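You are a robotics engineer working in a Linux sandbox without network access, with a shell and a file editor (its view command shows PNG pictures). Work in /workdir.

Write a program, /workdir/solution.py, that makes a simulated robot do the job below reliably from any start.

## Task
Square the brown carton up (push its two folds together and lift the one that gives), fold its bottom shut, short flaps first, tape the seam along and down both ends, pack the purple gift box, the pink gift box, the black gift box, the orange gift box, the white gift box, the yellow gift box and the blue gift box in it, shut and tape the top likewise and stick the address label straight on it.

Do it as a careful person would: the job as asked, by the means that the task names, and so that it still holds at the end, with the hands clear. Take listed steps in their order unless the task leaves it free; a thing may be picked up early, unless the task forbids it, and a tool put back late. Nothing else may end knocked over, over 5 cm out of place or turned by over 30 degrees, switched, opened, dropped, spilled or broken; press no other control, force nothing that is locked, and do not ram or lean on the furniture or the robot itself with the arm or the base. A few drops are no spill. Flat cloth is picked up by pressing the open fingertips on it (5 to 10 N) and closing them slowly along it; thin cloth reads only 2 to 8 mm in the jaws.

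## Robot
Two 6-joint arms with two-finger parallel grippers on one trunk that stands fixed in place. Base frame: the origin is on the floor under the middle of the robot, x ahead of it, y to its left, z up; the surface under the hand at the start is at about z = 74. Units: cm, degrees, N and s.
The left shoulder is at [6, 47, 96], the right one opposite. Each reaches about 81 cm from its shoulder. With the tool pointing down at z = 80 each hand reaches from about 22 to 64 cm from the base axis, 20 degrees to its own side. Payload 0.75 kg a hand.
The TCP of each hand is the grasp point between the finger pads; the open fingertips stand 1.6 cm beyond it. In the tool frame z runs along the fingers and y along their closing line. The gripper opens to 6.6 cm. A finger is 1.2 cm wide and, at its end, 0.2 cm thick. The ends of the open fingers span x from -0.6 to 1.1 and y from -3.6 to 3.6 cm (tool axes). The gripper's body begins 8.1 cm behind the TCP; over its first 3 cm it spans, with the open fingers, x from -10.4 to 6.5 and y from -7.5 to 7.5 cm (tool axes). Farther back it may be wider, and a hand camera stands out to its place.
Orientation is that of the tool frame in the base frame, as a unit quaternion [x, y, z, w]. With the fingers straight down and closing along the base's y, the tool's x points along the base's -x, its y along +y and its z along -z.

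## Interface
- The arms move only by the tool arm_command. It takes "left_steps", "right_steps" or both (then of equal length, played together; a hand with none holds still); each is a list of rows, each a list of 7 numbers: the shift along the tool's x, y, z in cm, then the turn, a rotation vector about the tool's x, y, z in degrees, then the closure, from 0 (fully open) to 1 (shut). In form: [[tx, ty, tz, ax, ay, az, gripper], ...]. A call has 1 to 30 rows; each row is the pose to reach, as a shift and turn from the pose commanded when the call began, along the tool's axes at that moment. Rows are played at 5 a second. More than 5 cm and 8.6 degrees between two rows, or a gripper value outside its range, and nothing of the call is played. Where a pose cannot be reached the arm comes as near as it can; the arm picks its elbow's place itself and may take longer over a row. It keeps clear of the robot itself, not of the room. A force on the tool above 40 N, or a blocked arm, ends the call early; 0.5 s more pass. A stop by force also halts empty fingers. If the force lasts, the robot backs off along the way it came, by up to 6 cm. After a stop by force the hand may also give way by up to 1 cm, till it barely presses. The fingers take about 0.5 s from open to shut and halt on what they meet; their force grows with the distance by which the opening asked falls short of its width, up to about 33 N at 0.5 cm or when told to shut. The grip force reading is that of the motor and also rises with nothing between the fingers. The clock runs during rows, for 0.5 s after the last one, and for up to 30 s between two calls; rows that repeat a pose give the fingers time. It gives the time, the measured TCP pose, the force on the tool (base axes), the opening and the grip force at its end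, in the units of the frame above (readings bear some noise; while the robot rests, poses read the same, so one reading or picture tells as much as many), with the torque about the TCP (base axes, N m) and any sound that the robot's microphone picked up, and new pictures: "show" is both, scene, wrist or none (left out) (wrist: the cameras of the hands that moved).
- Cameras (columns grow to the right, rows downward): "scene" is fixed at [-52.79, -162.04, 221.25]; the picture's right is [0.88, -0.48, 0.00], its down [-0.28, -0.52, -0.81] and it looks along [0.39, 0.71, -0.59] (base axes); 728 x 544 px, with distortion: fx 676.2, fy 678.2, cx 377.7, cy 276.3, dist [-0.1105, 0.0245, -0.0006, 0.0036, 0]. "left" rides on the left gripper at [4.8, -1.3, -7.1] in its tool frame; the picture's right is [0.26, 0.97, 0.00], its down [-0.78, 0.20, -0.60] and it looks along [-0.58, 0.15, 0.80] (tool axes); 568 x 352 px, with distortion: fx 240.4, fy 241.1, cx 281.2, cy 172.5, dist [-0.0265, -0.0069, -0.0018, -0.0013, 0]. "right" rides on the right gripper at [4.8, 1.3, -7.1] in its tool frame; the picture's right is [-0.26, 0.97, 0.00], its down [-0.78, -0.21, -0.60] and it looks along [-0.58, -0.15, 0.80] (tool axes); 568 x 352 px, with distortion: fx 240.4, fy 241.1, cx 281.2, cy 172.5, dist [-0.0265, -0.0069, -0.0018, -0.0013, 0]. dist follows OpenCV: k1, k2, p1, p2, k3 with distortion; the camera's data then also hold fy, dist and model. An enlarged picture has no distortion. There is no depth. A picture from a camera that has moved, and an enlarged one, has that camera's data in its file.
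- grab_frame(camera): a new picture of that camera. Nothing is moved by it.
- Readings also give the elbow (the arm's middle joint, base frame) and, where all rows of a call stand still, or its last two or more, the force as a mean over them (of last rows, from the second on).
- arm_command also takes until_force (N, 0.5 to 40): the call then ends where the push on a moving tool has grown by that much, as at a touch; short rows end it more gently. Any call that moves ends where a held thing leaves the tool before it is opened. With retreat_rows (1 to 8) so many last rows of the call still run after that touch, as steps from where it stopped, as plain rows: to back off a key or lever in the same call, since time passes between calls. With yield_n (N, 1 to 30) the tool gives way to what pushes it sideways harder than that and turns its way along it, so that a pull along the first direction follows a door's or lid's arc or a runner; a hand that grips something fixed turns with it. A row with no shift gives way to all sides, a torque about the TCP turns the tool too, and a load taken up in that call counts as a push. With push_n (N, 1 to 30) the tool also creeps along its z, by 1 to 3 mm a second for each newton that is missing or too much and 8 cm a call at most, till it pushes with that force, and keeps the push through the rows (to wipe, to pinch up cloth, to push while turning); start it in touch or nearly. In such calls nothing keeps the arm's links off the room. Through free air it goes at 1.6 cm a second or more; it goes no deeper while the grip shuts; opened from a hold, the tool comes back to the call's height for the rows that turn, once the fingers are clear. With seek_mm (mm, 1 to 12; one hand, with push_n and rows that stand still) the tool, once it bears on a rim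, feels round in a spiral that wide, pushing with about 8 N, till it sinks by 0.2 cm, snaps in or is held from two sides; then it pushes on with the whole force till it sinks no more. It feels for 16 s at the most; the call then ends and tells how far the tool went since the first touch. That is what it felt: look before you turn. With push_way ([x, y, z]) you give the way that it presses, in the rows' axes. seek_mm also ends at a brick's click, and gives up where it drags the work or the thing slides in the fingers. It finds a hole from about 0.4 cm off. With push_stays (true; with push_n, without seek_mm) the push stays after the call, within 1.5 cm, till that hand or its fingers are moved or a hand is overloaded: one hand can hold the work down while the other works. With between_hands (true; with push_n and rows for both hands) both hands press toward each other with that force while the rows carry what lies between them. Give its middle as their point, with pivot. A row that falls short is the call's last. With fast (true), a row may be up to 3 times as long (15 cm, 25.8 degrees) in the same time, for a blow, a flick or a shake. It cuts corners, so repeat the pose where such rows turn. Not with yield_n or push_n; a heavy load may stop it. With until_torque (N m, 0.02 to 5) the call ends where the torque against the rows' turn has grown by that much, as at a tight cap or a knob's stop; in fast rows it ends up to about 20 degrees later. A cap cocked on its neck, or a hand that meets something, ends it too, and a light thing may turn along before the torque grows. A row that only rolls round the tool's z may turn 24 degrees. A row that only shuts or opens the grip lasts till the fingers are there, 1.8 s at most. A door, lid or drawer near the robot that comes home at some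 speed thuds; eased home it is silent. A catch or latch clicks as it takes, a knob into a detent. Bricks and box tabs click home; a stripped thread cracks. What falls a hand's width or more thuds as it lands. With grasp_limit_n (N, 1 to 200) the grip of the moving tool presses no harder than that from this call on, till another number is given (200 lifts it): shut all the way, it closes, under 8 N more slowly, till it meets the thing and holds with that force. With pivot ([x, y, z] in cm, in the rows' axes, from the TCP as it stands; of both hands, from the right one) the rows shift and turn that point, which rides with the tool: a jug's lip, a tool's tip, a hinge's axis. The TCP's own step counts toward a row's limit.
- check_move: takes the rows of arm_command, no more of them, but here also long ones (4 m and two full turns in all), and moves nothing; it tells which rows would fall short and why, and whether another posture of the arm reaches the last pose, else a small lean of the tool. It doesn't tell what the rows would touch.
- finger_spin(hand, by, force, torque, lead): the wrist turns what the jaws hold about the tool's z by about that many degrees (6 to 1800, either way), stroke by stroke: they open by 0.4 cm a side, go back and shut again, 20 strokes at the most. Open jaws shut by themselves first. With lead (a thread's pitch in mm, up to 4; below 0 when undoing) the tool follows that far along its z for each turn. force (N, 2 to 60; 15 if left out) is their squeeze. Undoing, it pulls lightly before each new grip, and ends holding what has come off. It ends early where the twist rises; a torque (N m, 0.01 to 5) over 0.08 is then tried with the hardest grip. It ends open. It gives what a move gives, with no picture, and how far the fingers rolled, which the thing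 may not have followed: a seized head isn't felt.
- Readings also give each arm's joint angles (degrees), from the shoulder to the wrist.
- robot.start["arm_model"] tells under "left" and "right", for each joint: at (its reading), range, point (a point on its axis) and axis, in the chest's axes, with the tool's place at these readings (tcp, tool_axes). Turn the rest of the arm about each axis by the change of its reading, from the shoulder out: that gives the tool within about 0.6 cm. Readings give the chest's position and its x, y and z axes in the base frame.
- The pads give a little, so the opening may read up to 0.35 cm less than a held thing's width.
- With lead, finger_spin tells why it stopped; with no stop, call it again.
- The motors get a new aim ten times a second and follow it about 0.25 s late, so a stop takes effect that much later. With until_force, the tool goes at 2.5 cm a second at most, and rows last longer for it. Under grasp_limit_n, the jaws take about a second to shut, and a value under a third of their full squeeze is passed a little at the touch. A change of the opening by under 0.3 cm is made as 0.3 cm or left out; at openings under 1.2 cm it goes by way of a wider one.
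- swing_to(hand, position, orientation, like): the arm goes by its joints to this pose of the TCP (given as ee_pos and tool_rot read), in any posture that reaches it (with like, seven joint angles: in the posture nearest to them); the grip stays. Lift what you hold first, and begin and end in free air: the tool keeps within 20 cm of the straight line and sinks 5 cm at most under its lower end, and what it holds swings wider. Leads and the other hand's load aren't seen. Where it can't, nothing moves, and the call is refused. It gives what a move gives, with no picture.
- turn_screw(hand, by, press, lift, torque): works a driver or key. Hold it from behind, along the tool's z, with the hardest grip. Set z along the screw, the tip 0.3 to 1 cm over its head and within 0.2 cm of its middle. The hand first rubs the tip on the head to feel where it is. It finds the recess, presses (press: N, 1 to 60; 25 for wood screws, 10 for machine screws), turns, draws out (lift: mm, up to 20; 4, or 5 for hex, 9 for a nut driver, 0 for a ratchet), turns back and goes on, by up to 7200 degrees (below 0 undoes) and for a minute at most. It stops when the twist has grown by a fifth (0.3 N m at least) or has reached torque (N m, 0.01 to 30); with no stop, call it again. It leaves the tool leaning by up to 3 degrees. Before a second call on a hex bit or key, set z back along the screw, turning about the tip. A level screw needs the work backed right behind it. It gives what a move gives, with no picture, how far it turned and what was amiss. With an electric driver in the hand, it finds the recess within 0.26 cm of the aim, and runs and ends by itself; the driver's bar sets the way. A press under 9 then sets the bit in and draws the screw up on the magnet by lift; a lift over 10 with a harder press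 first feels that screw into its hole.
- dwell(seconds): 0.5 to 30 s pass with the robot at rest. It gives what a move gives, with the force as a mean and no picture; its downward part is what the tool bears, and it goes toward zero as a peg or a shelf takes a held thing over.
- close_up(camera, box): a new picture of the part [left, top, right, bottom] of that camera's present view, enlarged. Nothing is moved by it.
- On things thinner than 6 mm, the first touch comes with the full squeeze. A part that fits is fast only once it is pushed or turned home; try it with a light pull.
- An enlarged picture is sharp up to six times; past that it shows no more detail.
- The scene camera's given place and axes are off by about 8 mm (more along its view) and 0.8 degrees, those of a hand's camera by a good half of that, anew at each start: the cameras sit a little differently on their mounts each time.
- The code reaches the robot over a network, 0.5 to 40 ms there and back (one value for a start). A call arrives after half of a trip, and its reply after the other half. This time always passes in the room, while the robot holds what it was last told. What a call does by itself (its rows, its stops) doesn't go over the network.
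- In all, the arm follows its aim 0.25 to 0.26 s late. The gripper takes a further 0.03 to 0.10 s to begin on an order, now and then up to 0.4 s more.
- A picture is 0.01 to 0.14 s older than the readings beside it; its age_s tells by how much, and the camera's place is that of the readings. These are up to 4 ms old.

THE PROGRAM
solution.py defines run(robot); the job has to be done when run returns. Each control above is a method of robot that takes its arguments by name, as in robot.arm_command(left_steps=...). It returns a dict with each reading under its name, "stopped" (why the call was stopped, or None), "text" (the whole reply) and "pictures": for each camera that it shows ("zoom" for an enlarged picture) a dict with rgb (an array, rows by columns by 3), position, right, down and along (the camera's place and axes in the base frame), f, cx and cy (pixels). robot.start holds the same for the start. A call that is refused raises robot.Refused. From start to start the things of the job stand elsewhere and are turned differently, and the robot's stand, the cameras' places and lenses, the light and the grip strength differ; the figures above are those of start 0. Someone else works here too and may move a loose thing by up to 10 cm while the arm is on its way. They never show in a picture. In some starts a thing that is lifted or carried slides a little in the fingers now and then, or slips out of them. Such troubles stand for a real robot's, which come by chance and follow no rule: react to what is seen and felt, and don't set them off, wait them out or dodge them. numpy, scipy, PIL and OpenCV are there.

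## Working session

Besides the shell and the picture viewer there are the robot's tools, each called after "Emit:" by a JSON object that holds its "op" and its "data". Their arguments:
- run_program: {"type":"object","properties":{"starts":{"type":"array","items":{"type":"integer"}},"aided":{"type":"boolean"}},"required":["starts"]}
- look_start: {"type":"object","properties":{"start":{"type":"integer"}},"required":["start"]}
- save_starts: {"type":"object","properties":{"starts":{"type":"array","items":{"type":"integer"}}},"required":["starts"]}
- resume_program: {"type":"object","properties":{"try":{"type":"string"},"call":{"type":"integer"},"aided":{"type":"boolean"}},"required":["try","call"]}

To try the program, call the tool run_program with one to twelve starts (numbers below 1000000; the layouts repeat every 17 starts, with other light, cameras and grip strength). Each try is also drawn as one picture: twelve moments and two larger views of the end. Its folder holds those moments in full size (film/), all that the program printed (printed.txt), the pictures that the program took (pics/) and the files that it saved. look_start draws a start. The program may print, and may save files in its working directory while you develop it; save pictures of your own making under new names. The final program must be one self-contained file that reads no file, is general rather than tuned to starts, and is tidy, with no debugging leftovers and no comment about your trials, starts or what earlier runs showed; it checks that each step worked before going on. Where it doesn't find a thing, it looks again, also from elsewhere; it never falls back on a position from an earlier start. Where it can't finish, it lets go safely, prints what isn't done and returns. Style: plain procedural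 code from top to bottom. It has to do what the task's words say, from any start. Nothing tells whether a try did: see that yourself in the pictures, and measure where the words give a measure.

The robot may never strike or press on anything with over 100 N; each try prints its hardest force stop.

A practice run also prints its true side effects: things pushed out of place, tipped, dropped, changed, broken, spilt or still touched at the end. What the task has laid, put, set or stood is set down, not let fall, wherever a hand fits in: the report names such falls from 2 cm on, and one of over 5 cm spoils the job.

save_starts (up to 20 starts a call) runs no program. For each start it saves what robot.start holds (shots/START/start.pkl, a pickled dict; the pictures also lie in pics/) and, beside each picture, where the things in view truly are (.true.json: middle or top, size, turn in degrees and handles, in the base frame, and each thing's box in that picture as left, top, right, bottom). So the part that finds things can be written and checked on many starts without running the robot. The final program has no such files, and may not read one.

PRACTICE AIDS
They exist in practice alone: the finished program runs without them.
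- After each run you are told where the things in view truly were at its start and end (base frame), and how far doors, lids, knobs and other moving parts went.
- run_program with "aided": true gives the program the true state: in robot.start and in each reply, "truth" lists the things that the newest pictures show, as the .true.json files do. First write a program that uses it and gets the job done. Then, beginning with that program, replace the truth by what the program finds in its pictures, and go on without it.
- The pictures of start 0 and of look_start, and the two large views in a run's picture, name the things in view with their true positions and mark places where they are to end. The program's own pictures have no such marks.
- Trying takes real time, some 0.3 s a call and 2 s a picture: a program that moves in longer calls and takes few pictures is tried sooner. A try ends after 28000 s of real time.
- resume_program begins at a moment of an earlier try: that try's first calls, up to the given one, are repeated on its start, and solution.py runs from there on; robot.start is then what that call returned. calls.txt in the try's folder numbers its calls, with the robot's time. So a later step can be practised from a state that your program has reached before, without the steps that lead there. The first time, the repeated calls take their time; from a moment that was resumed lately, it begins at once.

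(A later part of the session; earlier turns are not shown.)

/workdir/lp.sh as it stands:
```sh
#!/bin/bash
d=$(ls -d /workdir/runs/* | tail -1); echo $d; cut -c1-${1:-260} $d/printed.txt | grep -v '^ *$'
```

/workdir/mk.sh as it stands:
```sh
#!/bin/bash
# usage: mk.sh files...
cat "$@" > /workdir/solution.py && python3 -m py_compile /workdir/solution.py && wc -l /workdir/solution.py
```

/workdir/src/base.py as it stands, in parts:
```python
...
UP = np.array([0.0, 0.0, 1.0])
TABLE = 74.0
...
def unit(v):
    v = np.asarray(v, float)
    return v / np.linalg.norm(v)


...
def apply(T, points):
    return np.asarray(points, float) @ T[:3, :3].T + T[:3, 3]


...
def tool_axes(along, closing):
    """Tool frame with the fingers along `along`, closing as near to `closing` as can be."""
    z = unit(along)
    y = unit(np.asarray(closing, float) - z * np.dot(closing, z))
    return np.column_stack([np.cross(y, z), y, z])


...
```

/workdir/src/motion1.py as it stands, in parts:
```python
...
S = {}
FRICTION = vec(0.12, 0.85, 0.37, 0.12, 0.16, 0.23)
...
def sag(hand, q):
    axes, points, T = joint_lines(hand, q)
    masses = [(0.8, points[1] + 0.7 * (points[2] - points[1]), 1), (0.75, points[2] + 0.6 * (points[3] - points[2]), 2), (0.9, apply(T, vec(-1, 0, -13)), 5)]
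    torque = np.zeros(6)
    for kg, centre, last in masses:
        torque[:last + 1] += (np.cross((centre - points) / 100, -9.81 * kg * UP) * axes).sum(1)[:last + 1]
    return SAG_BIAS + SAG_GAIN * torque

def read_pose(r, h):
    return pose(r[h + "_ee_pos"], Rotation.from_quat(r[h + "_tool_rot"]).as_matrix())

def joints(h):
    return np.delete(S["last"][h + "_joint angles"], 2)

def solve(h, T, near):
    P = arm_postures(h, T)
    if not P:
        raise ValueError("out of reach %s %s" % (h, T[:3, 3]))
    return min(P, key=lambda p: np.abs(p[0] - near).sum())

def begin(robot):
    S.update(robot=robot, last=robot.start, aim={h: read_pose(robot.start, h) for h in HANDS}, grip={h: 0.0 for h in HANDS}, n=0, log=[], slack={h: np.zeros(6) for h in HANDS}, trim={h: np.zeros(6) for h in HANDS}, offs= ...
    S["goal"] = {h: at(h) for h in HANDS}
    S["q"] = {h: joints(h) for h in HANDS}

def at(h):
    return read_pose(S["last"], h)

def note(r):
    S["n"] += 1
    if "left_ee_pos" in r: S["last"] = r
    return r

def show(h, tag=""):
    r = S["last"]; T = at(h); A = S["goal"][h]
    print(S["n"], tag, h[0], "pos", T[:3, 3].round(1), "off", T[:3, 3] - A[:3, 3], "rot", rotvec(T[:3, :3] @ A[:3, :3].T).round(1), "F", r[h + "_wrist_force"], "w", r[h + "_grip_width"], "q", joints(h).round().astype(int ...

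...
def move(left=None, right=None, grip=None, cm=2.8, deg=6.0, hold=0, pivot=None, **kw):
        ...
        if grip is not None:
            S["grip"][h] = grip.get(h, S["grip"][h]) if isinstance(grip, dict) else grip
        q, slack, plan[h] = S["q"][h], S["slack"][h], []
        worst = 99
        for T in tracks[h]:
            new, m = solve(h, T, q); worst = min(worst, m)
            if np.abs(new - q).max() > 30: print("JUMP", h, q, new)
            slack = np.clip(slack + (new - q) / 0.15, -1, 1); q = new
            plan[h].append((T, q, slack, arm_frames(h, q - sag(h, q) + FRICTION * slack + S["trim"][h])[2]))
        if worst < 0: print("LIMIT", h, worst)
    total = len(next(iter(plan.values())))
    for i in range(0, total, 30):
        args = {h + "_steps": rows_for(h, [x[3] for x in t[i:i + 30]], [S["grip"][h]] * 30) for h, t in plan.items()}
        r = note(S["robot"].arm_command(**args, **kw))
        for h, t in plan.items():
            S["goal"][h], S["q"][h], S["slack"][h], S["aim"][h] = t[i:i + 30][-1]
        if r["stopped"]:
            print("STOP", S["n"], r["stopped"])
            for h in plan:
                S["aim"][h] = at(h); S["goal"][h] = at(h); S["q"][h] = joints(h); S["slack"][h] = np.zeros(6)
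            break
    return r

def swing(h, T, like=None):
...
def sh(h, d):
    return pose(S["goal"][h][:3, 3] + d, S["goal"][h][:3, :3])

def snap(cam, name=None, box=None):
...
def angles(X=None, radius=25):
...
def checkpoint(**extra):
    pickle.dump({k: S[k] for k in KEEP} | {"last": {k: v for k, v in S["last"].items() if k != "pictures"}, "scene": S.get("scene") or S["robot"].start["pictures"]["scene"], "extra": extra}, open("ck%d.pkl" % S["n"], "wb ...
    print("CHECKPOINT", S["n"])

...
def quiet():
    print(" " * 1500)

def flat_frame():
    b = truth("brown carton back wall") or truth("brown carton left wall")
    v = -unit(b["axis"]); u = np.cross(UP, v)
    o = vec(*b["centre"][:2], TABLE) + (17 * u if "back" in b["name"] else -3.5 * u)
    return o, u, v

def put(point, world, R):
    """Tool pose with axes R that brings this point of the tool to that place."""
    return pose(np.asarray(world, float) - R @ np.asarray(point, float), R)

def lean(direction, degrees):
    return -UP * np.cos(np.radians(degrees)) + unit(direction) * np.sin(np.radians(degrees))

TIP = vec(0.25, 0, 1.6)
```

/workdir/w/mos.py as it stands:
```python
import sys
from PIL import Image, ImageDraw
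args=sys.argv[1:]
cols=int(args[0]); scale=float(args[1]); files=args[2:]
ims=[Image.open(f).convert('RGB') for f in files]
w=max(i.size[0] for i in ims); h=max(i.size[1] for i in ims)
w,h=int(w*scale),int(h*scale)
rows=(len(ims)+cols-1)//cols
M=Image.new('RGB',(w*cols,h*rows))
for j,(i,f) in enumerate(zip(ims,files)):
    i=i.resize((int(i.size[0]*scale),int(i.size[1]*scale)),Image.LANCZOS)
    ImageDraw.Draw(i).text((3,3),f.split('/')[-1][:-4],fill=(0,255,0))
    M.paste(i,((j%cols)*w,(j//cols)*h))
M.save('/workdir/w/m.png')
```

View /workdir/w/m.png

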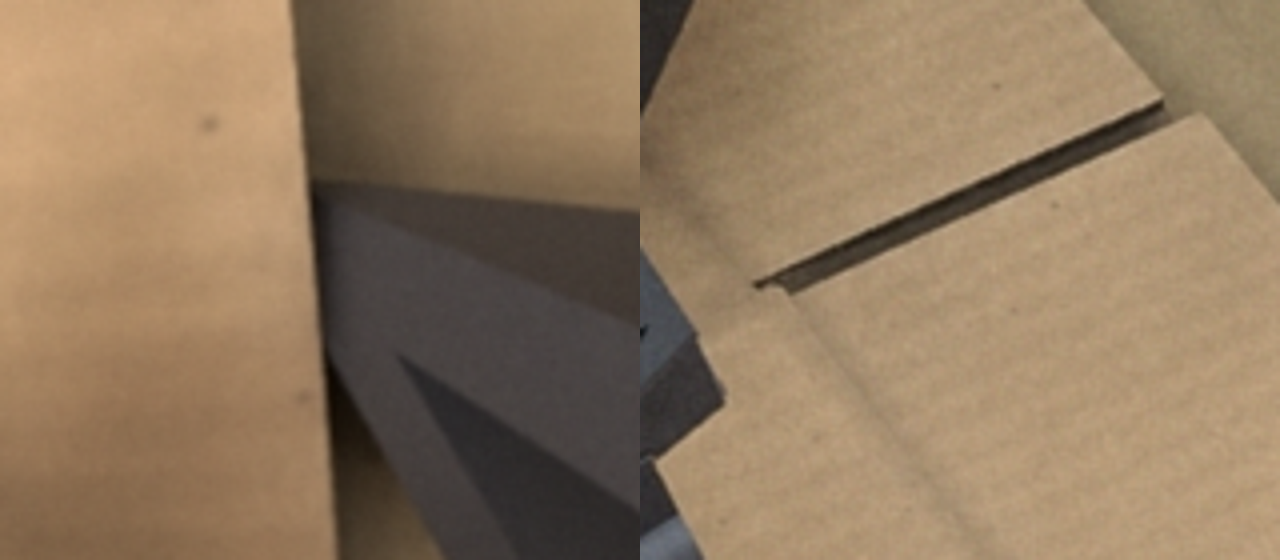

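```bash
cd /workdir; cat > w/e7.py <<'EOF'

def run(robot):
    begin(robot)
    o, u, v = flat_frame()
    P = lambda a, b, c: o + a * u + b * v + c * UP
    RR = tool_axes(lean(u, 15), u)
    R = lambda a, b, c: put(TIP, P(a, b, c), tool_axes(lean(u, 20), v * -1))
    def L(b, c, tilt=42, a=-9):
        return put((0.25, -3.3, 1.6), P(a, b, c), tool_axes(lean(v, tilt), v))
    swing("right", R(-20, 1, 8)); swing("left", L(-15.8, 8)); S["grip"] = {"left": 0.0, "right": 0}
    move(right=R(-20, 1, 2.5), left=L(-15.8, 2))
    move(right=R(-20, 1, -0.2), left=L(-15.8, -0.3), cm=0.5); show("left"); show("right")
    z = at("left")[2, 3] - S["goal"]["left"][2, 3] - 0.3
    move(left=L(-15.8, z + 0.6), cm=0.5); show("left")
    checkpoint(o=o, u=u, v=v, z=z)
    move(left=L(-12.3, z + 0.6), cm=0.5); show("left"); snap("left", "b"); angles()
    checkpoint(o=o, u=u, v=v, z=z)
    def arc(a):
        r = 6.8
        return L(-5.05 - r * np.cos(np.radians(a)), z + 0.9 + r * np.sin(np.radians(a)), max(42 - 0.3 * a, 15))
    for a0 in (0, 20, 40, 60):
        move(left=[arc(a) for a in range(a0 + 4, a0 + 21, 4)]); show("left"); angles(P(-12, -5, 3), 18)
        checkpoint(o=o, u=u, v=v, z=z)
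    move(left=sh("left", UP * 4)); move(left=sh("left", UP * 4 - v * 6)); angles(P(-12, -5, 3), 18)
    note(robot.dwell(seconds=10)); angles(P(-12, -5, 3), 18)
    checkpoint(o=o, u=u, v=v, z=z)
    quiet()
EOF
./mk.sh src/base.py src/motion1.py w/e7.py; cat > pm.sh <<'EOF'
#!/bin/bash
# usage: pm.sh cols scale names...   (mosaic from the last run)
d=$(ls -d /workdir/runs/* | tail -1); c=$1; s=$2; shift 2
cd $d; python3 /workdir/w/mos.py $c $s $(for n in "$@"; do ls $n.png; done)
EOF
chmod +x pm.sh
```

```text
328 /workdir/solution.py
```

Emit:
{"op": "run_program", "data": {"starts": [14], "aided": true}}

```text
start 14: the program crashed; ended at 15 s after 14 calls; force stops 0; side effects: order carton back is still touched; picture: runs/016_start14/film.png
truly, at the start (base frame, cm): brown carton middle [45.9, 2.7, 74.2], turned -89.0 degrees; purple gift box middle [57.8, 40.5, 75.9], turned -136.0 degrees; brown carton inside top [41.4, 2.6, 82.8], turned -89.0 degrees; pink gift box middle [43.4, 30.6, 75.9], turned -79.0 degrees; black gift box middle [35.3, 38.9, 75.9], turned 1.0 degrees; orange gift box middle [43.5, 44.0, 75.9], turned 94.0 degrees; white gift box middle [33.1, -46.1, 75.9], turned 173.0 degrees; yellow gift box middle [46.2, -47.7, 75.9], turned 86.0 degrees; blue gift box middle [57.9, -45.5, 75.9], turned 121.0 degrees; address label middle [62.5, 25.3, 81.5], turned -79.0 degrees; brown carton left bottom flap middle [36.9, 6.1, 74.9], turned to 0.0 degrees (shut 90.0, open 0.0); brown carton back bottom flap middle [36.8, -14.4, 75.2], turned to 0.0 degrees (shut 90.0, open 0.0); brown carton left wall middle [45.9, 6.2, 74.9], turned to 2.0 degrees (shut 90.0, open 0.0); brown carton right bottom flap middle [37.2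, -17.9, 74.5], turned to -0.0 degrees (shut 90.0, open 0.0); brown carton front bottom flap middle [36.5, 2.5, 74.2], turned to 0.0 degrees (shut 90.0, open 0.0); brown carton back wall middle [46.2, -14.3, 75.2], turned to 178.0 degrees (shut 90.0, open 0.0)
truly, at the end (base frame, cm): brown carton middle [46.1, 2.9, 74.6], turned -89.0 degrees; purple gift box middle [57.8, 40.5, 75.9], turned -136.0 degrees; brown carton inside top [41.7, 2.5, 83.3], turned -89.0 degrees; pink gift box middle [43.4, 30.6, 75.9], turned -79.0 degrees; black gift box middle [35.3, 38.9, 75.9], turned 1.0 degrees; orange gift box middle [43.5, 44.0, 75.9], turned 94.0 degrees; white gift box middle [33.1, -46.1, 75.9], turned 173.0 degrees; yellow gift box middle [46.2, -47.7, 75.9], turned 86.0 degrees; blue gift box middle [57.9, -45.5, 75.9], turned 121.0 degrees; address label middle [62.5, 25.3, 81.5], turned -79.0 degrees; brown carton right wall middle [46.4, -17.6, 74.2], turned to 2.0 degrees (shut 90.0, open 0.0); brown carton back wall middle [46.4, -14.1, 75.0], turned to 178.0 degrees (shut 90.0, open 0.0); brown carton right top flap middle [55.4, -17.5, 74.2], turned to 0.0 degrees (shut 90.0, open 0.0); brown carton back top flap middle [55.8, -14.0, 75.0], turned to 0.0 degrees (shut 90.0, open 0.0); brown carton right bottom flap middle [37.5, -17.7, 74.2], turned to 0.0 degrees (shut 90.0, open 0.0); brown carton back bottom flap middle [37.0, -14.3, 75.0], turned to 0.0 degrees (shut 90.0, open 0.0)
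truly, parts that move: brown carton left bottom flap turns from 90 (shut) to 0 (open) degrees: 0 at the start, 0 to 0 on the way, 0 at the end; brown carton back bottom flap turns from 90 (shut) to 0 (open) degrees: 0 at the start, 0 to 0 on the way, 0 at the end; brown carton left wall turns from 90 (shut) to 0 (open) degrees: 2 at the start, 2 to 2 on the way, 2 at the end; brown carton right bottom flap turns from 90 (shut) to 0 (open) degrees: -0 at the start, -0 to -0 on the way, 0 at the end; brown carton front bottom flap turns from 90 (shut) to 0 (open) degrees: 0 at the start, 0 to 0 on the way, -0 at the end; brown carton back wall turns from 90 (shut) to 0 (open) degrees: 178 at the start, 178 to 178 on the way, 178 at the end; brown carton back top flap turns from 90 (shut) to 0 (open) degrees: 0 at the start, 0 to 0 on the way, 0 at the end; brown carton front top flap turns from 90 (shut) to 0 (open) degrees: 0 at the start, 0 to 0 on the way, 0 at the end
4  l pos [31.8 -7.  77.7] off [ 0.1  -0.3   0.57] rot [-0.7 -0.2  0.1] F [-0.4, 0.2, 1.4] w 6.59 q [ 77  59  59 -48  62  12]
4  r pos [ 47.4 -17.5  76.8] off [0.17 0.07 1.43] rot [ 0.9 -0.3 -0. ] F [-10.0, -8.0, 19.5] w 6.59 q [ 28  41  89  27  43 -81]
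5  l pos [31.6 -6.6 77.8] off [-0.06  0.04 -0.42] rot [ 0.4  0.1 -0.3] F [3.4, -9.9, -4.7] w 6.59 q [ 77  58  60 -48  62  10]
CHECKPOINT 5
6  l pos [35.3 -6.7 78.6] off [ 0.07 -0.05  0.35] rot [-0.4 -0.1  0.1] F [-2.9, 9.6, 2.6] w 6.59 q [ 74  60  55 -47  61   7]
    8 C ([46.1, 2.9, 74.6], -89.0, 2); bB 0; bT 0; bW 178; fB 0; i ([41.6, 2.5, 83.3], -89.0, None); lB 0; g ([46.2, -33.2, 76.9], -3.0, 0)
CHECKPOINT 8
9  l pos [36.3 -6.5 80.2] off [-0.1   0.12 -0.55] rot [ 0.6  0.  -0.5] F [-1.2, 1.5, -3.5] w 6.59 q [ 71  58  52 -39  63  -3]
    10 C ([46.1, 2.9, 74.6], -89.0, 2); bB 0; bT 0; bW 178; i ([41.6, 2.5, 83.3], -89.0, None); rB 0; rT 0; rW 2
CHECKPOINT 10
11  l pos [37.9 -6.7 83. ] off [ 0.02 -0.07  0.38] rot [-0.4 -0.4  0.1] F [-4.6, 12.6, 1.1] w 6.59 q [ 68  58  44 -30  68 -12]
    12 C ([46.1, 2.9, 74.6], -89.0, 2); bB 0; bT 0; bW 178; i ([41.6, 2.5, 83.3], -89.0, None); rB 0; rT 0; rW 2
CHECKPOINT 12
13  l pos [40.  -6.6 84.2] off [ 0.01 -0.02  0.38] rot [-0.3 -0.1 -0.4] F [-7.2, 12.8, 0.5] w 6.59 q [ 64  64  29 -22  77 -22]
    14 C ([46.1, 2.9, 74.6], -89.0, 2); bB 0; bT 0; bW 178; i ([41.7, 2.5, 83.3], -89.0, None); rB 0; rT 0; rW 2
CHECKPOINT 14
Traceback (most recent call last):
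  File "solution.py", line 323, in run
    move(left=[arc(a) for a in range(a0 + 4, a0 + 21, 4)]); show("left"); angles(P(-12, -5, 3), 18)
    ~~~~^^^^^^^^^^^^^^^^^^^^^^^^^^^^^^^^^^^^^^^^^^^^^^^^^^
  File "solution.py", line 190, in move
    new, m = solve(h, T, q); worst = min(worst, m)
             ~~~~~^^^^^^^^^
  File "solution.py", line 148, in solve
    raise ValueError("out of reach %s %s" % (h, T[:3, 3]))
ValueError: out of reach left [41.   -6.6  84.18]
```

```bash
cd /workdir; ./lp.sh | head -14; ./pm.sh 3 0.55 b 's01?' 's02[12]'
```

```text
/workdir/runs/016_start14
4  l pos [31.8 -7.  77.7] off [ 0.1  -0.3   0.57] rot [-0.7 -0.2  0.1] F [-0.4, 0.2, 1.4] w 6.59 q [ 77  59  59 -48  62  12]
4  r pos [ 47.4 -17.5  76.8] off [0.17 0.07 1.43] rot [ 0.9 -0.3 -0. ] F [-10.0, -8.0, 19.5] w 6.59 q [ 28  41  89  27  43 -81]
5  l pos [31.6 -6.6 77.8] off [-0.06  0.04 -0.42] rot [ 0.4  0.1 -0.3] F [3.4, -9.9, -4.7] w 6.59 q [ 77  58  60 -48  62  10]
CHECKPOINT 5
6  l pos [35.3 -6.7 78.6] off [ 0.07 -0.05  0.35] rot [-0.4 -0.1  0.1] F [-2.9, 9.6, 2.6] w 6.59 q [ 74  60  55 -47  61   7]
    8 C ([46.1, 2.9, 74.6], -89.0, 2); bB 0; bT 0; bW 178; fB 0; i ([41.6, 2.5, 83.3], -89.0, None); lB 0; g ([46.2, -33.2, 76.9], -3.0, 0)
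CHECKPOINT 8
9  l pos [36.3 -6.5 80.2] off [-0.1   0.12 -0.55] rot [ 0.6  0.  -0.5] F [-1.2, 1.5, -3.5] w 6.59 q [ 71  58  52 -39  63  -3]
    10 C ([46.1, 2.9, 74.6], -89.0, 2); bB 0; bT 0; bW 178; i ([41.6, 2.5, 83.3], -89.0, None); rB 0; rT 0; rW 2
CHECKPOINT 10
11  l pos [37.9 -6.7 83. ] off [ 0.02 -0.07  0.38] rot [-0.4 -0.4  0.1] F [-4.6, 12.6, 1.1] w 6.59 q [ 68  58  44 -30  68 -12]
    12 C ([46.1, 2.9, 74.6], -89.0, 2); bB 0; bT 0; bW 178; i ([41.6, 2.5, 83.3], -89.0, None); rB 0; rT 0; rW 2
CHECKPOINT 12ls: cannot access 's02[12].png': No such file or directory
```

View /workdir/w/m.png

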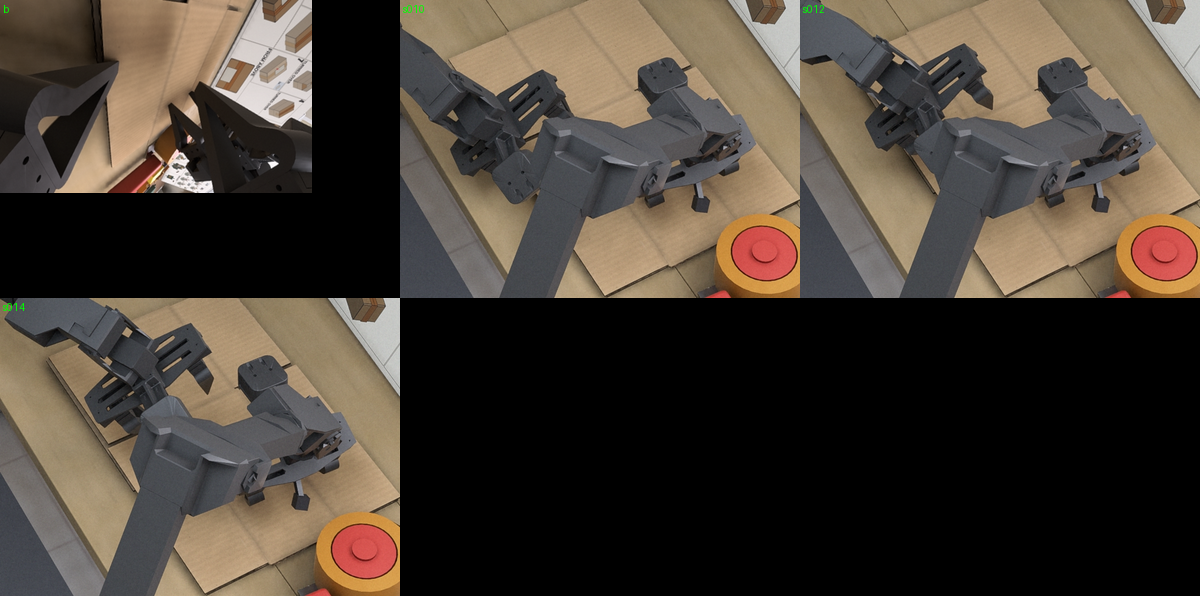

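```bash
cd /workdir; python3 - <<'EOF'
s=open('src/motion1.py').read()
s=s.replace("FRICTION * slack + S[\"trim\"][h])[2]))","friction(h, q) * slack + S[\"trim\"][h])[2]))").replace("FRICTION * slack + S[\"trim\"][h]\n","friction(h, q) * slack + S[\"trim\"][h]\n")
s=s.replace("def read_pose(r, h):","""def friction(hand, q):
    f = FRICTION.copy()
    f[1] = 0.25 + 0.8 * abs(sag(hand, q)[1])
    return f

def read_pose(r, h):""")
s=s.replace("""        if r["stopped"]:
            print("STOP", S["n"]""","""        for h in plan:
            LOG.append((h, S["q"][h], solve(h, S["aim"][h], S["q"][h])[0], solve(h, at(h), S["q"][h])[0], S["slack"][h], r[h + "_wrist_force"], S["n"]))
        if r["stopped"]:
            print("STOP", S["n"]""")
s=s.replace("S = {}\n","S = {}\nLOG = []\n")
s=s.replace("""    print(" " * 1500)""","""    pickle.dump(LOG, open("log.pkl", "wb"))
    print(" " * 1500)""")
open('src/motion1.py','w').write(s)
EOF
cat > w/t8.py <<'EOF'
exec(open('/workdir/src/base.py').read()); exec(open('/workdir/src/motion1.py').read())
for q in ([56,30,111,-26,33,-13],[74,60,55,-47,61,7],[38,45,78,5,53,-55],[42,13,86,0,81,42]):
    print(sag('left',np.array(q,float)), friction('left',np.array(q,float)))
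EOF
python3 w/t8.py
cat > w/e7.py <<'EOF'

def run(robot):
    begin(robot)
    o, u, v = flat_frame()
    P = lambda a, b, c: o + a * u + b * v + c * UP
    L = lambda a, b, c: put(TIP, P(a, b, c), tool_axes(lean(-u, 25), v))
    def R(b, c, tilt=42, a=-15):
        return put((0.25, -3.3, 1.6), P(a, b, c), tool_axes(lean(v, tilt), v))
    swing("left", L(-2, 1, 8)); swing("right", R(-15.8, 8)); S["grip"] = {"left": 0.0, "right": 0}
    move(left=L(-2, 1, 2.5), right=R(-15.8, 2))
    move(left=L(-2, 1, -0.4), right=R(-15.8, -0.5), cm=0.5); show("left"); show("right")
    z = at("right")[2, 3] - S["goal"]["right"][2, 3] - 0.5
    move(right=R(-15.8, z + 0.6), cm=0.5); show("right")
    checkpoint(o=o, u=u, v=v, z=z)
    move(right=R(-12.3, z + 0.6), cm=0.5); show("right"); snap("right", "b"); angles()
    checkpoint(o=o, u=u, v=v, z=z)
    def arc(a):
        r = 6.8
        return R(-5.05 - r * np.cos(np.radians(a)), z + 0.9 + r * np.sin(np.radians(a)), max(42 - 0.3 * a, 15))
    for a0 in (0, 20, 40, 60):
        move(right=[arc(a) for a in range(a0 + 4, a0 + 21, 4)]); show("right"); angles(P(-12, -5, 3), 18)
        checkpoint(o=o, u=u, v=v, z=z)
    move(right=sh("right", UP * 4)); move(right=sh("right", UP * 4 - v * 6)); angles(P(-12, -5, 3), 18)
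    note(robot.dwell(seconds=10)); angles(P(-12, -5, 3), 18)
    checkpoint(o=o, u=u, v=v, z=z)
    quiet()
EOF
./mk.sh src/base.py src/motion1.py w/e7.py
```

```text
[ 0.    1.24  0.21  0.05  0.05 -0.02] [0.12 1.24 0.37 0.12 0.16 0.23]
[ 0.    1.71  0.3   0.27  0.01 -0.06] [0.12 1.62 0.37 0.12 0.16 0.23]
[ 0.    1.54  0.27 -0.08  0.04 -0.  ] [0.12 1.48 0.37 0.12 0.16 0.23]
[0.   1.19 0.32 0.05 0.03 0.  ] [0.12 1.2  0.37 0.12 0.16 0.23]
336 /workdir/solution.py
```

```bash
cd /workdir; sed -i 's/f\[1\] = 0.25 + 0.8 \*/f[1] = 0.35 + 0.53 */' src/motion1.py; ./mk.sh src/base.py src/motion1.py w/e7.py
```

```text
336 /workdir/solution.py
```

Emit:
{"op": "run_program", "data": {"starts": [14], "aided": true}}

```text
start 14: the program ran to its end; ended at 32 s after 21 calls; force stops 0; side effects: order carton left is still touched; picture: runs/017_start14/film.png
truly, at the start (base frame, cm): brown carton middle [45.9, 2.7, 74.2], turned -89.0 degrees; purple gift box middle [57.8, 40.5, 75.9], turned -136.0 degrees; brown carton inside top [41.4, 2.6, 82.8], turned -89.0 degrees; pink gift box middle [43.4, 30.6, 75.9], turned -79.0 degrees; black gift box middle [35.3, 38.9, 75.9], turned 1.0 degrees; orange gift box middle [43.5, 44.0, 75.9], turned 94.0 degrees; white gift box middle [33.1, -46.1, 75.9], turned 173.0 degrees; yellow gift box middle [46.2, -47.7, 75.9], turned 86.0 degrees; blue gift box middle [57.9, -45.5, 75.9], turned 121.0 degrees; address label middle [62.5, 25.3, 81.5], turned -79.0 degrees; brown carton left bottom flap middle [36.9, 6.1, 74.9], turned to 0.0 degrees (shut 90.0, open 0.0); brown carton back bottom flap middle [36.8, -14.4, 75.2], turned to 0.0 degrees (shut 90.0, open 0.0); brown carton left wall middle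 [45.9, 6.2, 74.9], turned to 2.0 degrees (shut 90.0, open 0.0); brown carton right bottom flap middle [37.2, -17.9, 74.5], turned to -0.0 degrees (shut 90.0, open 0.0); brown carton front bottom flap middle [36.5, 2.5, 74.2], turned to 0.0 degrees (shut 90.0, open 0.0); brown carton back wall middle [46.2, -14.3, 75.2], turned to 178.0 degrees (shut 90.0, open 0.0)
truly, at the end (base frame, cm): brown carton middle [47.0, 2.0, 74.2], turned -86.0 degrees; purple gift box middle [57.8, 40.5, 75.9], turned -136.0 degrees; brown carton inside top [42.6, 1.7, 82.8], turned -86.0 degrees; pink gift box middle [43.4, 30.6, 75.9], turned -79.0 degrees; black gift box middle [35.3, 38.9, 75.9], turned 1.0 degrees; orange gift box middle [43.5, 44.0, 75.9], turned 94.0 degrees; white gift box middle [33.1, -46.1, 75.9], turned 173.0 degrees; yellow gift box middle [46.2, -47.7, 75.9], turned 86.0 degrees; blue gift box middle [57.9, -45.5, 75.9], turned 121.0 degrees; address label middle [62.5, 25.3, 81.5], turned -79.0 degrees; brown carton left wall middle [46.8, 5.5, 74.9], turned to 2.0 degrees (shut 90.0, open 0.0); brown carton front top flap middle [56.4, 2.6, 74.2], turned to 0.0 degrees (shut 90.0, open 0.0); brown carton left top flap middle [55.8, 6.0, 74.9], turned to 0.0 degrees (shut 90.0, open 0.0); brown carton front bottom flap middle [37.7, 1.4, 74.2], turned to 0.0 degrees (shut 90.0, open 0.0); brown carton left bottom flap middle [37.8, 4.9, 74.9], turned to 0.0 degrees (shut 90.0, open 0.0); brown carton back wall middle [48.1, -15.0, 75.2], turned to 178.0 degrees (shut 90.0, open 0.0)
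truly, parts that move: brown carton left bottom flap turns from 90 (shut) to 0 (open) degrees: 0 at the start, 0 to 0 on the way, 0 at the end; brown carton back bottom flap turns from 90 (shut) to 0 (open) degrees: 0 at the start, -60.7 to 0.1 on the way, -28.1 at the end; brown carton left wall turns from 90 (shut) to 0 (open) degrees: 2 at the start, 2 to 2 on the way, 2 at the end; brown carton right bottom flap turns from 90 (shut) to 0 (open) degrees: -0 at the start, -0 to -0 on the way, -0 at the end; brown carton front bottom flap turns from 90 (shut) to 0 (open) degrees: 0 at the start, 0 to 0 on the way, 0 at the end; brown carton back wall turns from 90 (shut) to 0 (open) degrees: 178 at the start, 178 to 178 on the way, 178 at the end; brown carton front top flap turns from 90 (shut) to 0 (open) degrees: 0 at the start, 0 to 0 on the way, 0 at the end; brown carton left top flap turns from 90 (shut) to 0 (open) degrees: 0 at the start, 0 to 0 on the way, 0 at the end
-12.9  81.3] off [-0.64 -0.23 -0.99] rot [-1.4  0.8  0.3] F [-5.9, -3.3, -7.4] w 6.59 q [ 58  28 107 137 -38  -1]
    12 C ([46.9, 1.9, 74.2], -87.0, 0); bB -26; fB 0; fT 0; i ([42.4, 1.7, 82.8], -87.0, None); lT 0; lW 2; rB 0
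CHECKPOINT 12
13  r pos [ 39.5 -12.7  83. ] off [-0.63 -0.05 -0.51] rot [-0.8  0.8  0.9] F [-10.0, -8.8, 0.6] w 6.59 q [ 53  28 100 151 -42 -18]
    14 C ([47.0, 2.0, 74.2], -86.0, 0); bB -43; fB 0; fT 0; i ([42.6, 1.7, 82.8], -86.0, None); lT 0; lW 2; rB 0
CHECKPOINT 14
15  r pos [ 42.  -12.3  83.8] off [-0.59  0.3  -0.28] rot [-0.3  0.3  0.6] F [-10.2, -5.9, 0.0] w 6.59 q [ 49  31  92 162 -48 -31]
    16 C ([47.1, 2.0, 74.2], -86.0, 0); bB -60; bW 178; fB 0; fT 0; i ([42.6, 1.7, 82.8], -86.0, None); lT 0; lW 2
CHECKPOINT 16
    19 C ([47.1, 2.0, 74.2], -86.0, 0); bW 178; fB 0; fT 0; i ([42.6, 1.7, 82.8], -86.0, None); lB 0; lT 0; lW 2
    21 C ([47.0, 2.0, 74.2], -86.0, 0); bW 178; fB 0; fT 0; i ([42.6, 1.7, 82.8], -86.0, None); lB 0; lT 0; lW 2
CHECKPOINT 21
```

```bash
cd /workdir; ./lp.sh | head -12; ./pm.sh 3 0.55 b 's01?'
```

```text
/workdir/runs/017_start14
4  l pos [47.5  0.5 77.7] off [ 0.42 -0.7   2.57] rot [-1.9 -0.9  0.2] F [-8.7, 11.8, 20.4] w 6.59 q [ 42  56  58  25  49 -61]
4  r pos [ 31.8 -12.6  77.4] off [0.01 0.07 0.46] rot [-0.5 -0.2  0.4] F [-7.4, -8.6, 14.6] w 6.53 q [ 70  33 117 105 -41  43]
5  r pos [ 31.7 -12.7  78. ] off [-0.07  0.02  0.04] rot [-0.2 -0.1  0.4] F [1.6, 3.9, -3.7] w 6.59 q [ 70  32 117 106 -41  42]
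CHECKPOINT 5
6  r pos [ 35.  -12.7  77.8] off [-0.3  -0.   -0.15] rot [-0.1 -0.   0.3] F [-3.7, -4.6, 1.8] w 6.59 q [ 66  33 114 105 -39  39]
    8 C ([46.5, 1.9, 74.2], -89.0, 0); bB 0; fB 0; fT 0; i ([42.0, 1.8, 82.8], -89.0, None); lT 0; lW 2; rB 0
CHECKPOINT 8
9  r pos [ 36.  -12.8  79.7] off [-0.51 -0.18 -0.74] rot [-0.8  0.5  0.1] F [-3.0, -0.2, -7.8] w 6.59 q [ 62  30 111 121 -37  19]
    10 C ([46.7, 1.8, 74.2], -88.0, 0); bB -13; fB 0; fT 0; i ([42.2, 1.7, 82.8], -88.0, None); lT 0; lW 2; rB 0
CHECKPOINT 10
11  r pos [ 37.3 -12.9  81.3] off [-0.64 -0.23 -0.99] rot [-1.4  0.8  0.3] F [-5.9, -3.3, -7.4] w 6.59 q [ 58  28 107 137 -38  -1]
```

View /workdir/w/m.png

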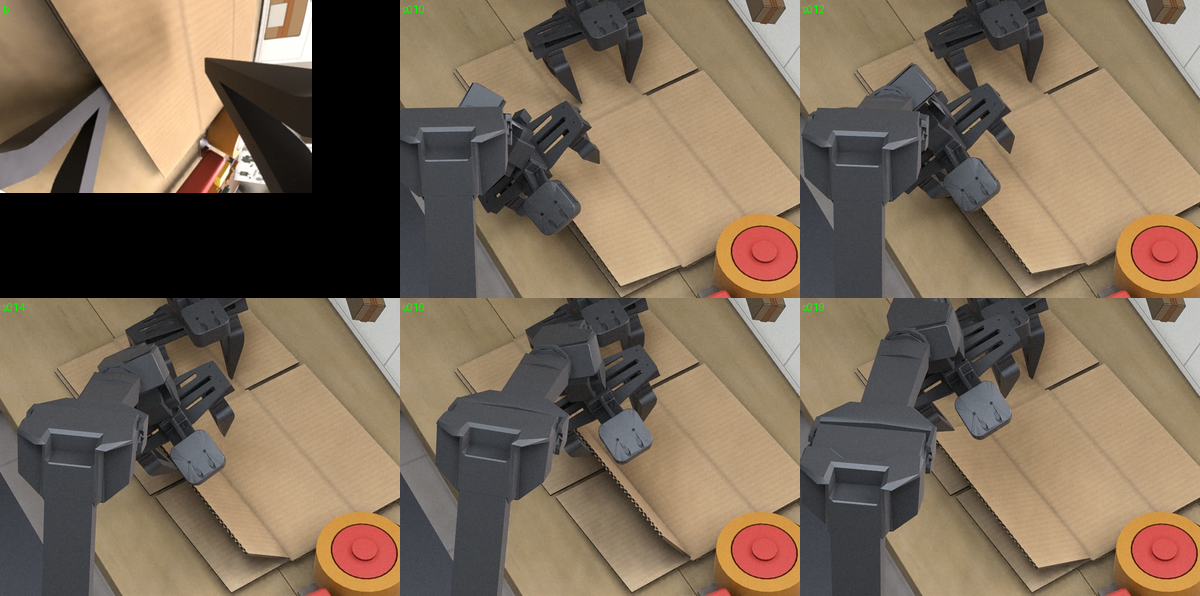

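```bash
cd /workdir; cat > w/e8.py <<'EOF'

def run(robot):
    begin(robot)
    o, u, v = flat_frame()
    P = lambda a, b, c: o + a * u + b * v + c * UP
    RL = tool_axes(lean(-u, 27), -v)
    L = lambda a, c: put((0.25, 0, 1.6), P(a, -1, c), RL)
    RR = tool_axes(lean(u, 12), u)
    R = lambda a, c: put((0.25, -3.3, 1.6), P(a, -1, c), RR)
    swing("left", L(13.8, 8)); swing("right", R(-30.3, 8)); S["grip"] = {"left": 1, "right": 0}
    move(left=L(13.8, 2), right=R(-30.3, 3))
    move(left=L(13.8, -0.8), cm=0.5); show("left")
    move(right=R(-30.3, 2.5)); move(right=R(-26, 2.5)); move(right=R(-30.3, 2.5)); move(right=R(-30.6, 1.5)); show("right")
    checkpoint(o=o, u=u, v=v)
    for hz in (0.75, 0.95, 1.15, 0.55, 1.35):
        a = -30.3
        move(right=R(a, hz), cm=0.5); show("right", hz)
        for k in range(8):
            f = np.dot(S["last"]["right_wrist_force"], -u)
            if f > 28: break
            a += max(0.4, min(2.0, (30 - f) / 12))
            move(right=R(a, hz), cm=0.5)
        show("right"); show("left")
        move(right=R(a + 0.1, hz + 3.5), cm=0.5); show("right"); angles(P(-10, 0, 2), 18)
        move(right=R(a, hz), cm=0.5)
        move(right=R(-30.3, hz), cm=0.5)
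    quiet()
EOF
./mk.sh src/base.py src/motion1.py w/e8.py
```

```text
337 /workdir/solution.py
```

Emit:
{"op": "run_program", "data": {"starts": [14], "aided": true}}

```text
start 14: the program ran to its end; ended at 126 s after 78 calls; force stops 1, the hardest at 47 N; side effects: none; picture: runs/018_start14/film.png
truly, at the start (base frame, cm): brown carton middle [45.9, 2.7, 74.2], turned -89.0 degrees; purple gift box middle [57.8, 40.5, 75.9], turned -136.0 degrees; brown carton inside top [41.4, 2.6, 82.8], turned -89.0 degrees; pink gift box middle [43.4, 30.6, 75.9], turned -79.0 degrees; black gift box middle [35.3, 38.9, 75.9], turned 1.0 degrees; orange gift box middle [43.5, 44.0, 75.9], turned 94.0 degrees; white gift box middle [33.1, -46.1, 75.9], turned 173.0 degrees; yellow gift box middle [46.2, -47.7, 75.9], turned 86.0 degrees; blue gift box middle [57.9, -45.5, 75.9], turned 121.0 degrees; address label middle [62.5, 25.3, 81.5], turned -79.0 degrees; brown carton left bottom flap middle [36.9, 6.1, 74.9], turned to 0.0 degrees (shut 90.0, open 0.0); brown carton back bottom flap middle [36.8, -14.4, 75.2], turned to 0.0 degrees (shut 90.0, open 0.0); brown carton left wall middle [45.9, 6.2, 74.9], turned to 2.0 degrees (shut 90.0, open 0.0); brown carton right bottom flap middle [37.2, -17.9, 74.5], turned to -0.0 degrees (shut 90.0, open 0.0); brown carton front bottom flap middle [36.5, 2.5, 74.2], turned to 0.0 degrees (shut 90.0, open 0.0); brown carton back wall middle [46.2, -14.3, 75.2], turned to 178.0 degrees (shut 90.0, open 0.0)
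truly, at the end (base frame, cm): brown carton middle [45.9, 2.7, 74.2], turned -89.0 degrees; purple gift box middle [57.8, 40.5, 75.9], turned -136.0 degrees; brown carton inside top [41.4, 2.6, 82.8], turned -89.0 degrees; pink gift box middle [43.4, 30.6, 75.9], turned -79.0 degrees; black gift box middle [35.3, 38.9, 75.9], turned 1.0 degrees; orange gift box middle [43.5, 44.0, 75.9], turned 94.0 degrees; white gift box middle [33.1, -46.1, 75.9], turned 173.0 degrees; yellow gift box middle [46.2, -47.7, 75.9], turned 86.0 degrees; blue gift box middle [57.9, -45.5, 75.9], turned 121.0 degrees; address label middle [62.5, 25.3, 81.5], turned -79.0 degrees; brown carton right wall middle [46.2, -17.8, 74.5], turned to 2.0 degrees (shut 90.0, open 0.0); red tape gun middle [46.3, -35.0, 76.9], turned -5.0 degrees; brown carton left wall middle [45.9, 6.2, 74.9], turned to 2.0 degrees (shut 90.0, open 0.0); brown carton back wall middle [46.2, -14.3, 75.2], turned to 178.0 degrees (shut 90.0, open 0.0); brown carton right top flap middle [55.2, -17.7, 74.5], turned to -0.0 degrees (shut 90.0, open 0.0); brown carton right bottom flap middle [37.2, -17.9, 74.5], turned to -0.0 degrees (shut 90.0, open 0.0)
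truly, parts that move: brown carton left bottom flap turns from 90 (shut) to 0 (open) degrees: 0 at the start, 0 to 0 on the way, 0 at the end; brown carton back bottom flap turns from 90 (shut) to 0 (open) degrees: 0 at the start, 0 to 0 on the way, 0 at the end; brown carton left wall turns from 90 (shut) to 0 (open) degrees: 2 at the start, 2 to 2 on the way, 2 at the end; brown carton right bottom flap turns from 90 (shut) to 0 (open) degrees: -0 at the start, -0 to -0 on the way, -0 at the end; brown carton front bottom flap turns from 90 (shut) to 0 (open) degrees: 0 at the start, 0 to 0 on the way, 0 at the end; brown carton back wall turns from 90 (shut) to 0 (open) degrees: 178 at the start, 178 to 178 on the way, 178 at the end; brown carton left top flap turns from 90 (shut) to 0 (open) degrees: 0 at the start, 0 to 0 on the way, 0 at the end; brown carton front top flap turns from 90 (shut) to 0 (open) degrees: 0 at the start, 0 to 0 on the way, 0 at the end
 F [-5.5, -5.9, 1.5] w 6.59 q [41 46 73 10 52 34]
59  l pos [45.  17.4 76. ] off [ 0.12 -0.08  1.52] rot [-0.8 -0.4 -0.2] F [0.0, 1.5, 0.7] w 0.0 q [28 39 98 43 37 84]
60  r pos [46.1 -8.5 82.4] off [0.67 0.08 2.07] rot [ 0.8 -2.1 -0.2] F [-0.4, -0.6, -2.7] w 6.59 q [41 43 71 10 57 35]
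    61 C ([45.9, 2.7, 74.2], -89.0, 0); bB 0; bT 0; bW 178; i ([41.4, 2.6, 82.8], -89.0, None); lB 0; lW 2; rW 2
65 1.35 r pos [ 46.4 -24.7  79.4] off [0.81 0.04 1.85] rot [ 1.  -2.5 -0. ] F [4.4, 2.3, -3.7] w 6.59 q [ 24  31 100  16  43  12]
73  r pos [46.2 -8.7 79.6] off [0.81 0.04 2.03] rot [ 0.6 -2.4 -0. ] F [-6.6, -6.1, 0.1] w 6.59 q [41 45 72 10 53 34]
73  l pos [45.  17.4 76. ] off [ 0.12 -0.09  1.52] rot [-0.8 -0.4 -0.2] F [-1.0, 0.2, -0.3] w 0.0 q [28 39 98 43 37 84]
74  r pos [46.  -8.6 83.1] off [0.65 0.05 1.96] rot [ 0.5 -2.2 -0.1] F [-0.2, 0.1, -3.4] w 6.59 q [41 42 71 10 57 36]
    75 C ([45.9, 2.7, 74.2], -89.0, 0); bB 0; bT 0; bW 178; i ([41.4, 2.6, 82.8], -89.0, None); lB 0; lW 2; rW 2
```

```bash
cd /workdir; ./lp.sh 170
```

```text
/workdir/runs/018_start14
4  l pos [45.  17.4 76. ] off [ 0.11 -0.06  1.48] rot [-0.8 -0.2 -0.2] F [-17.7, 17.1, 28.1] w 0.0 q [28 39 98 43 37 84]
STOP 6 stopped in row 2 (left hand): the force on the tool passed its limit at 47 N (the readings are from after the stop); the commanded pose is now the measured one
8  r pos [ 46.3 -24.7  80.1] off [0.77 0.33 2.38] rot [ 1.5 -2.8  0.1] F [1.2, 3.4, 9.2] w 6.53 q [ 24  30 100  16  43  12]
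CHECKPOINT 8
9 0.75 r pos [ 46.4 -24.2  79.5] off [0.86 0.46 2.51] rot [ 1.5 -2.5  0.3] F [-6.8, -2.4, 10.1] w 6.56 q [25 32 99 17 43 12]
17  r pos [46.2 -8.6 79. ] off [0.76 0.06 2.05] rot [ 0.5 -2.2 -0.2] F [-6.9, -5.8, 1.2] w 6.59 q [41 46 72 10 53 35]
17  l pos [45.2 17.4 76. ] off [ 0.31 -0.09  1.52] rot [-1.1 -0.6 -0.1] F [0.5, -0.8, 1.0] w 0.0 q [28 39 98 44 37 84]
18  r pos [46.  -8.6 82.5] off [0.6  0.02 2.02] rot [ 1.  -2.2 -0.2] F [-0.1, -1.2, -3.0] w 6.59 q [41 42 72 10 56 35]
    19 C ([45.9, 2.7, 74.2], -89.0, 0); bB 0; bT 0; bW 178; i ([41.4, 2.6, 82.8], -89.0, None); lB 0; lW 2; rW 2
23 0.95 r pos [ 46.2 -24.7  79.1] off [0.69 0.05 1.9 ] rot [ 1.1 -2.3  0.1] F [4.8, 3.2, -3.2] w 6.59 q [ 24  32 100  16  42  12]
31  r pos [46.1 -8.7 79.2] off [0.71 0.04 2.01] rot [ 0.8 -2.2 -0. ] F [-7.0, -5.8, 1.4] w 6.59 q [41 45 73 10 52 34]
31  l pos [45.1 17.4 76. ] off [ 0.21 -0.07  1.53] rot [-0.9 -0.5 -0.1] F [0.8, -1.3, 0.5] w 0.0 q [28 39 98 43 37 84]
32  r pos [46.  -8.5 82.8] off [0.62 0.07 2.1 ] rot [ 0.8 -2.   0. ] F [0.4, -0.6, -3.0] w 6.59 q [41 42 71 10 57 35]
    33 C ([45.9, 2.7, 74.2], -89.0, 0); bB 0; bT 0; bW 178; i ([41.4, 2.6, 82.8], -89.0, None); lB 0; lW 2; rW 2
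37 1.15 r pos [ 46.3 -24.8  79.2] off [ 0.76 -0.09  1.83] rot [ 0.8 -2.  -0.3] F [3.9, 1.9, -3.8] w 6.59 q [24 32 99 16 43 12]
45  r pos [46.1 -8.7 79.4] off [ 0.72 -0.01  1.99] rot [ 0.5 -2.1 -0.2] F [-5.4, -5.7, 1.1] w 6.59 q [41 45 73 10 53 35]
45  l pos [45.  17.4 76. ] off [ 0.14 -0.07  1.52] rot [-0.9 -0.5 -0.1] F [-0.8, 0.9, 0.1] w 0.0 q [28 39 98 43 37 84]
46  r pos [46.  -8.6 82.9] off [ 0.61 -0.02  2.01] rot [ 1.  -2.2 -0.2] F [0.2, 0.3, -4.2] w 6.59 q [41 42 72 10 57 35]
    47 C ([45.9, 2.7, 74.2], -89.0, 0); bB 0; bT 0; bW 178; i ([41.4, 2.6, 82.8], -89.0, None); lB 0; lW 2; rW 2
51 0.55 r pos [ 46.3 -24.6  78.8] off [0.78 0.08 2.03] rot [ 1.  -2.4 -0.3] F [0.7, 1.2, 4.6] w 6.59 q [ 24  32 100  16  42  12]
59  r pos [46.1 -8.7 78.8] off [ 0.75 -0.02  2.  ] rot [ 0.6 -2.2 -0.2] F [-5.5, -5.9, 1.5] w 6.59 q [41 46 73 10 52 34]
59  l pos [45.  17.4 76. ] off [ 0.12 -0.08  1.52] rot [-0.8 -0.4 -0.2] F [0.0, 1.5, 0.7] w 0.0 q [28 39 98 43 37 84]
60  r pos [46.1 -8.5 82.4] off [0.67 0.08 2.07] rot [ 0.8 -2.1 -0.2] F [-0.4, -0.6, -2.7] w 6.59 q [41 43 71 10 57 35]
    61 C ([45.9, 2.7, 74.2], -89.0, 0); bB 0; bT 0; bW 178; i ([41.4, 2.6, 82.8], -89.0, None); lB 0; lW 2; rW 2
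65 1.35 r pos [ 46.4 -24.7  79.4] off [0.81 0.04 1.85] rot [ 1.  -2.5 -0. ] F [4.4, 2.3, -3.7] w 6.59 q [ 24  31 100  16  43  12]
73  r pos [46.2 -8.7 79.6] off [0.81 0.04 2.03] rot [ 0.6 -2.4 -0. ] F [-6.6, -6.1, 0.1] w 6.59 q [41 45 72 10 53 34]
73  l pos [45.  17.4 76. ] off [ 0.12 -0.09  1.52] rot [-0.8 -0.4 -0.2] F [-1.0, 0.2, -0.3] w 0.0 q [28 39 98 43 37 84]
74  r pos [46.  -8.6 83.1] off [0.65 0.05 1.96] rot [ 0.5 -2.2 -0.1] F [-0.2, 0.1, -3.4] w 6.59 q [41 42 71 10 57 36]
    75 C ([45.9, 2.7, 74.2], -89.0, 0); bB 0; bT 0; bW 178; i ([41.4, 2.6, 82.8], -89.0, None); lB 0; lW 2; rW 2
```

```bash
cd /workdir; python3 - <<'EOF'
s=open('src/motion1.py').read()
s=s.replace("""            for h in plan:
                S["aim"][h] = at(h); S["goal"][h] = at(h); S["q"][h] = joints(h); S["slack"][h] = np.zeros(6)
            break""","""            if kw.get("until_force") is None: quiet(); raise SystemExit
            for h in plan:
                S["aim"][h] = at(h); S["goal"][h] = at(h); S["q"][h] = joints(h); S["slack"][h] = np.zeros(6)
            break""")
s+='''
def lag(h):
    return at(h)[:3, 3] - S["goal"][h][:3, 3]

def touch(h, way, most=3.0, step=0.5, depth=0.45):
    """Steps along `way` till the tool stays behind by `depth`; gives the pose read there."""
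    way = unit(way)
    move(**{h: sh(h, way * 0.4)}, cm=0.4)
    base = max(-0.3, min(0.3, -lag(h) @ way))
    for _ in range(int(most / step)):
        behind = -lag(h) @ way - base
        if behind > depth: return at(h)
        move(**{h: sh(h, way * step)}, cm=0.5)
    print("NO TOUCH")
    return at(h)

def force(h):
    return np.array(S["last"][h + "_wrist_force"])
'''
open('src/motion1.py','w').write(s)
EOF
cat > w/e8.py <<'EOF'

def run(robot):
    begin(robot)
    o, u, v = flat_frame()
    P = lambda a, b, c: o + a * u + b * v + c * UP
    RL = tool_axes(lean(-u, 27), -v)
    L = lambda a, c: put((0.25, 0, 1.6), P(a, -1, c), RL)
    RR = tool_axes(lean(u, 12), u)
    R = lambda a, c: put((0.25, -3.3, 1.6), P(a, -1, c), RR)
    swing("left", L(13.8, 8)); swing("right", R(-26, 8)); S["grip"] = {"left": 1, "right": 0}
    move(left=L(13.8, 1.5), right=R(-30.3, 3))
    touch("left", -UP, depth=0.3); show("left")
    RT = tool_axes(lean(u, 12), u)
    move(right=R(-9, 4)); move(right=R(-9, 2.5)); T = touch("right", -UP, depth=0.3); show("right")
    z = apply(T, (0.25, -3.3, 1.6))[2] - TABLE - 1.3; print("z", z)
    move(right=R(-9, 4)); move(right=R(-30.3, 4)); move(right=R(-30.3, 2)); show("left")
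    checkpoint(o=o, u=u, v=v, z=z)
    for hz in (0.75, 0.95, 0.55, 1.15):
        a = -30.3
        move(right=R(a, hz + z), cm=0.5); show("right", hz)
        for k in range(5):
            f = np.dot(force("right"), -u)
            if f > 26: break
            a += max(0.4, min(2.0, (28 - f) / 12))
            move(right=R(a, hz + z), cm=0.5)
        show("right"); show("left")
        move(right=R(a + 0.1, hz + z + 3.5), cm=0.5); show("right"); angles(P(-10, 0, 2), 18)
        move(right=R(a, hz + z), cm=0.5)
        move(right=R(-30.3, hz + z), cm=0.5)
    quiet()
EOF
./mk.sh src/base.py src/motion1.py w/e8.py
```

```text
359 /workdir/solution.py
```

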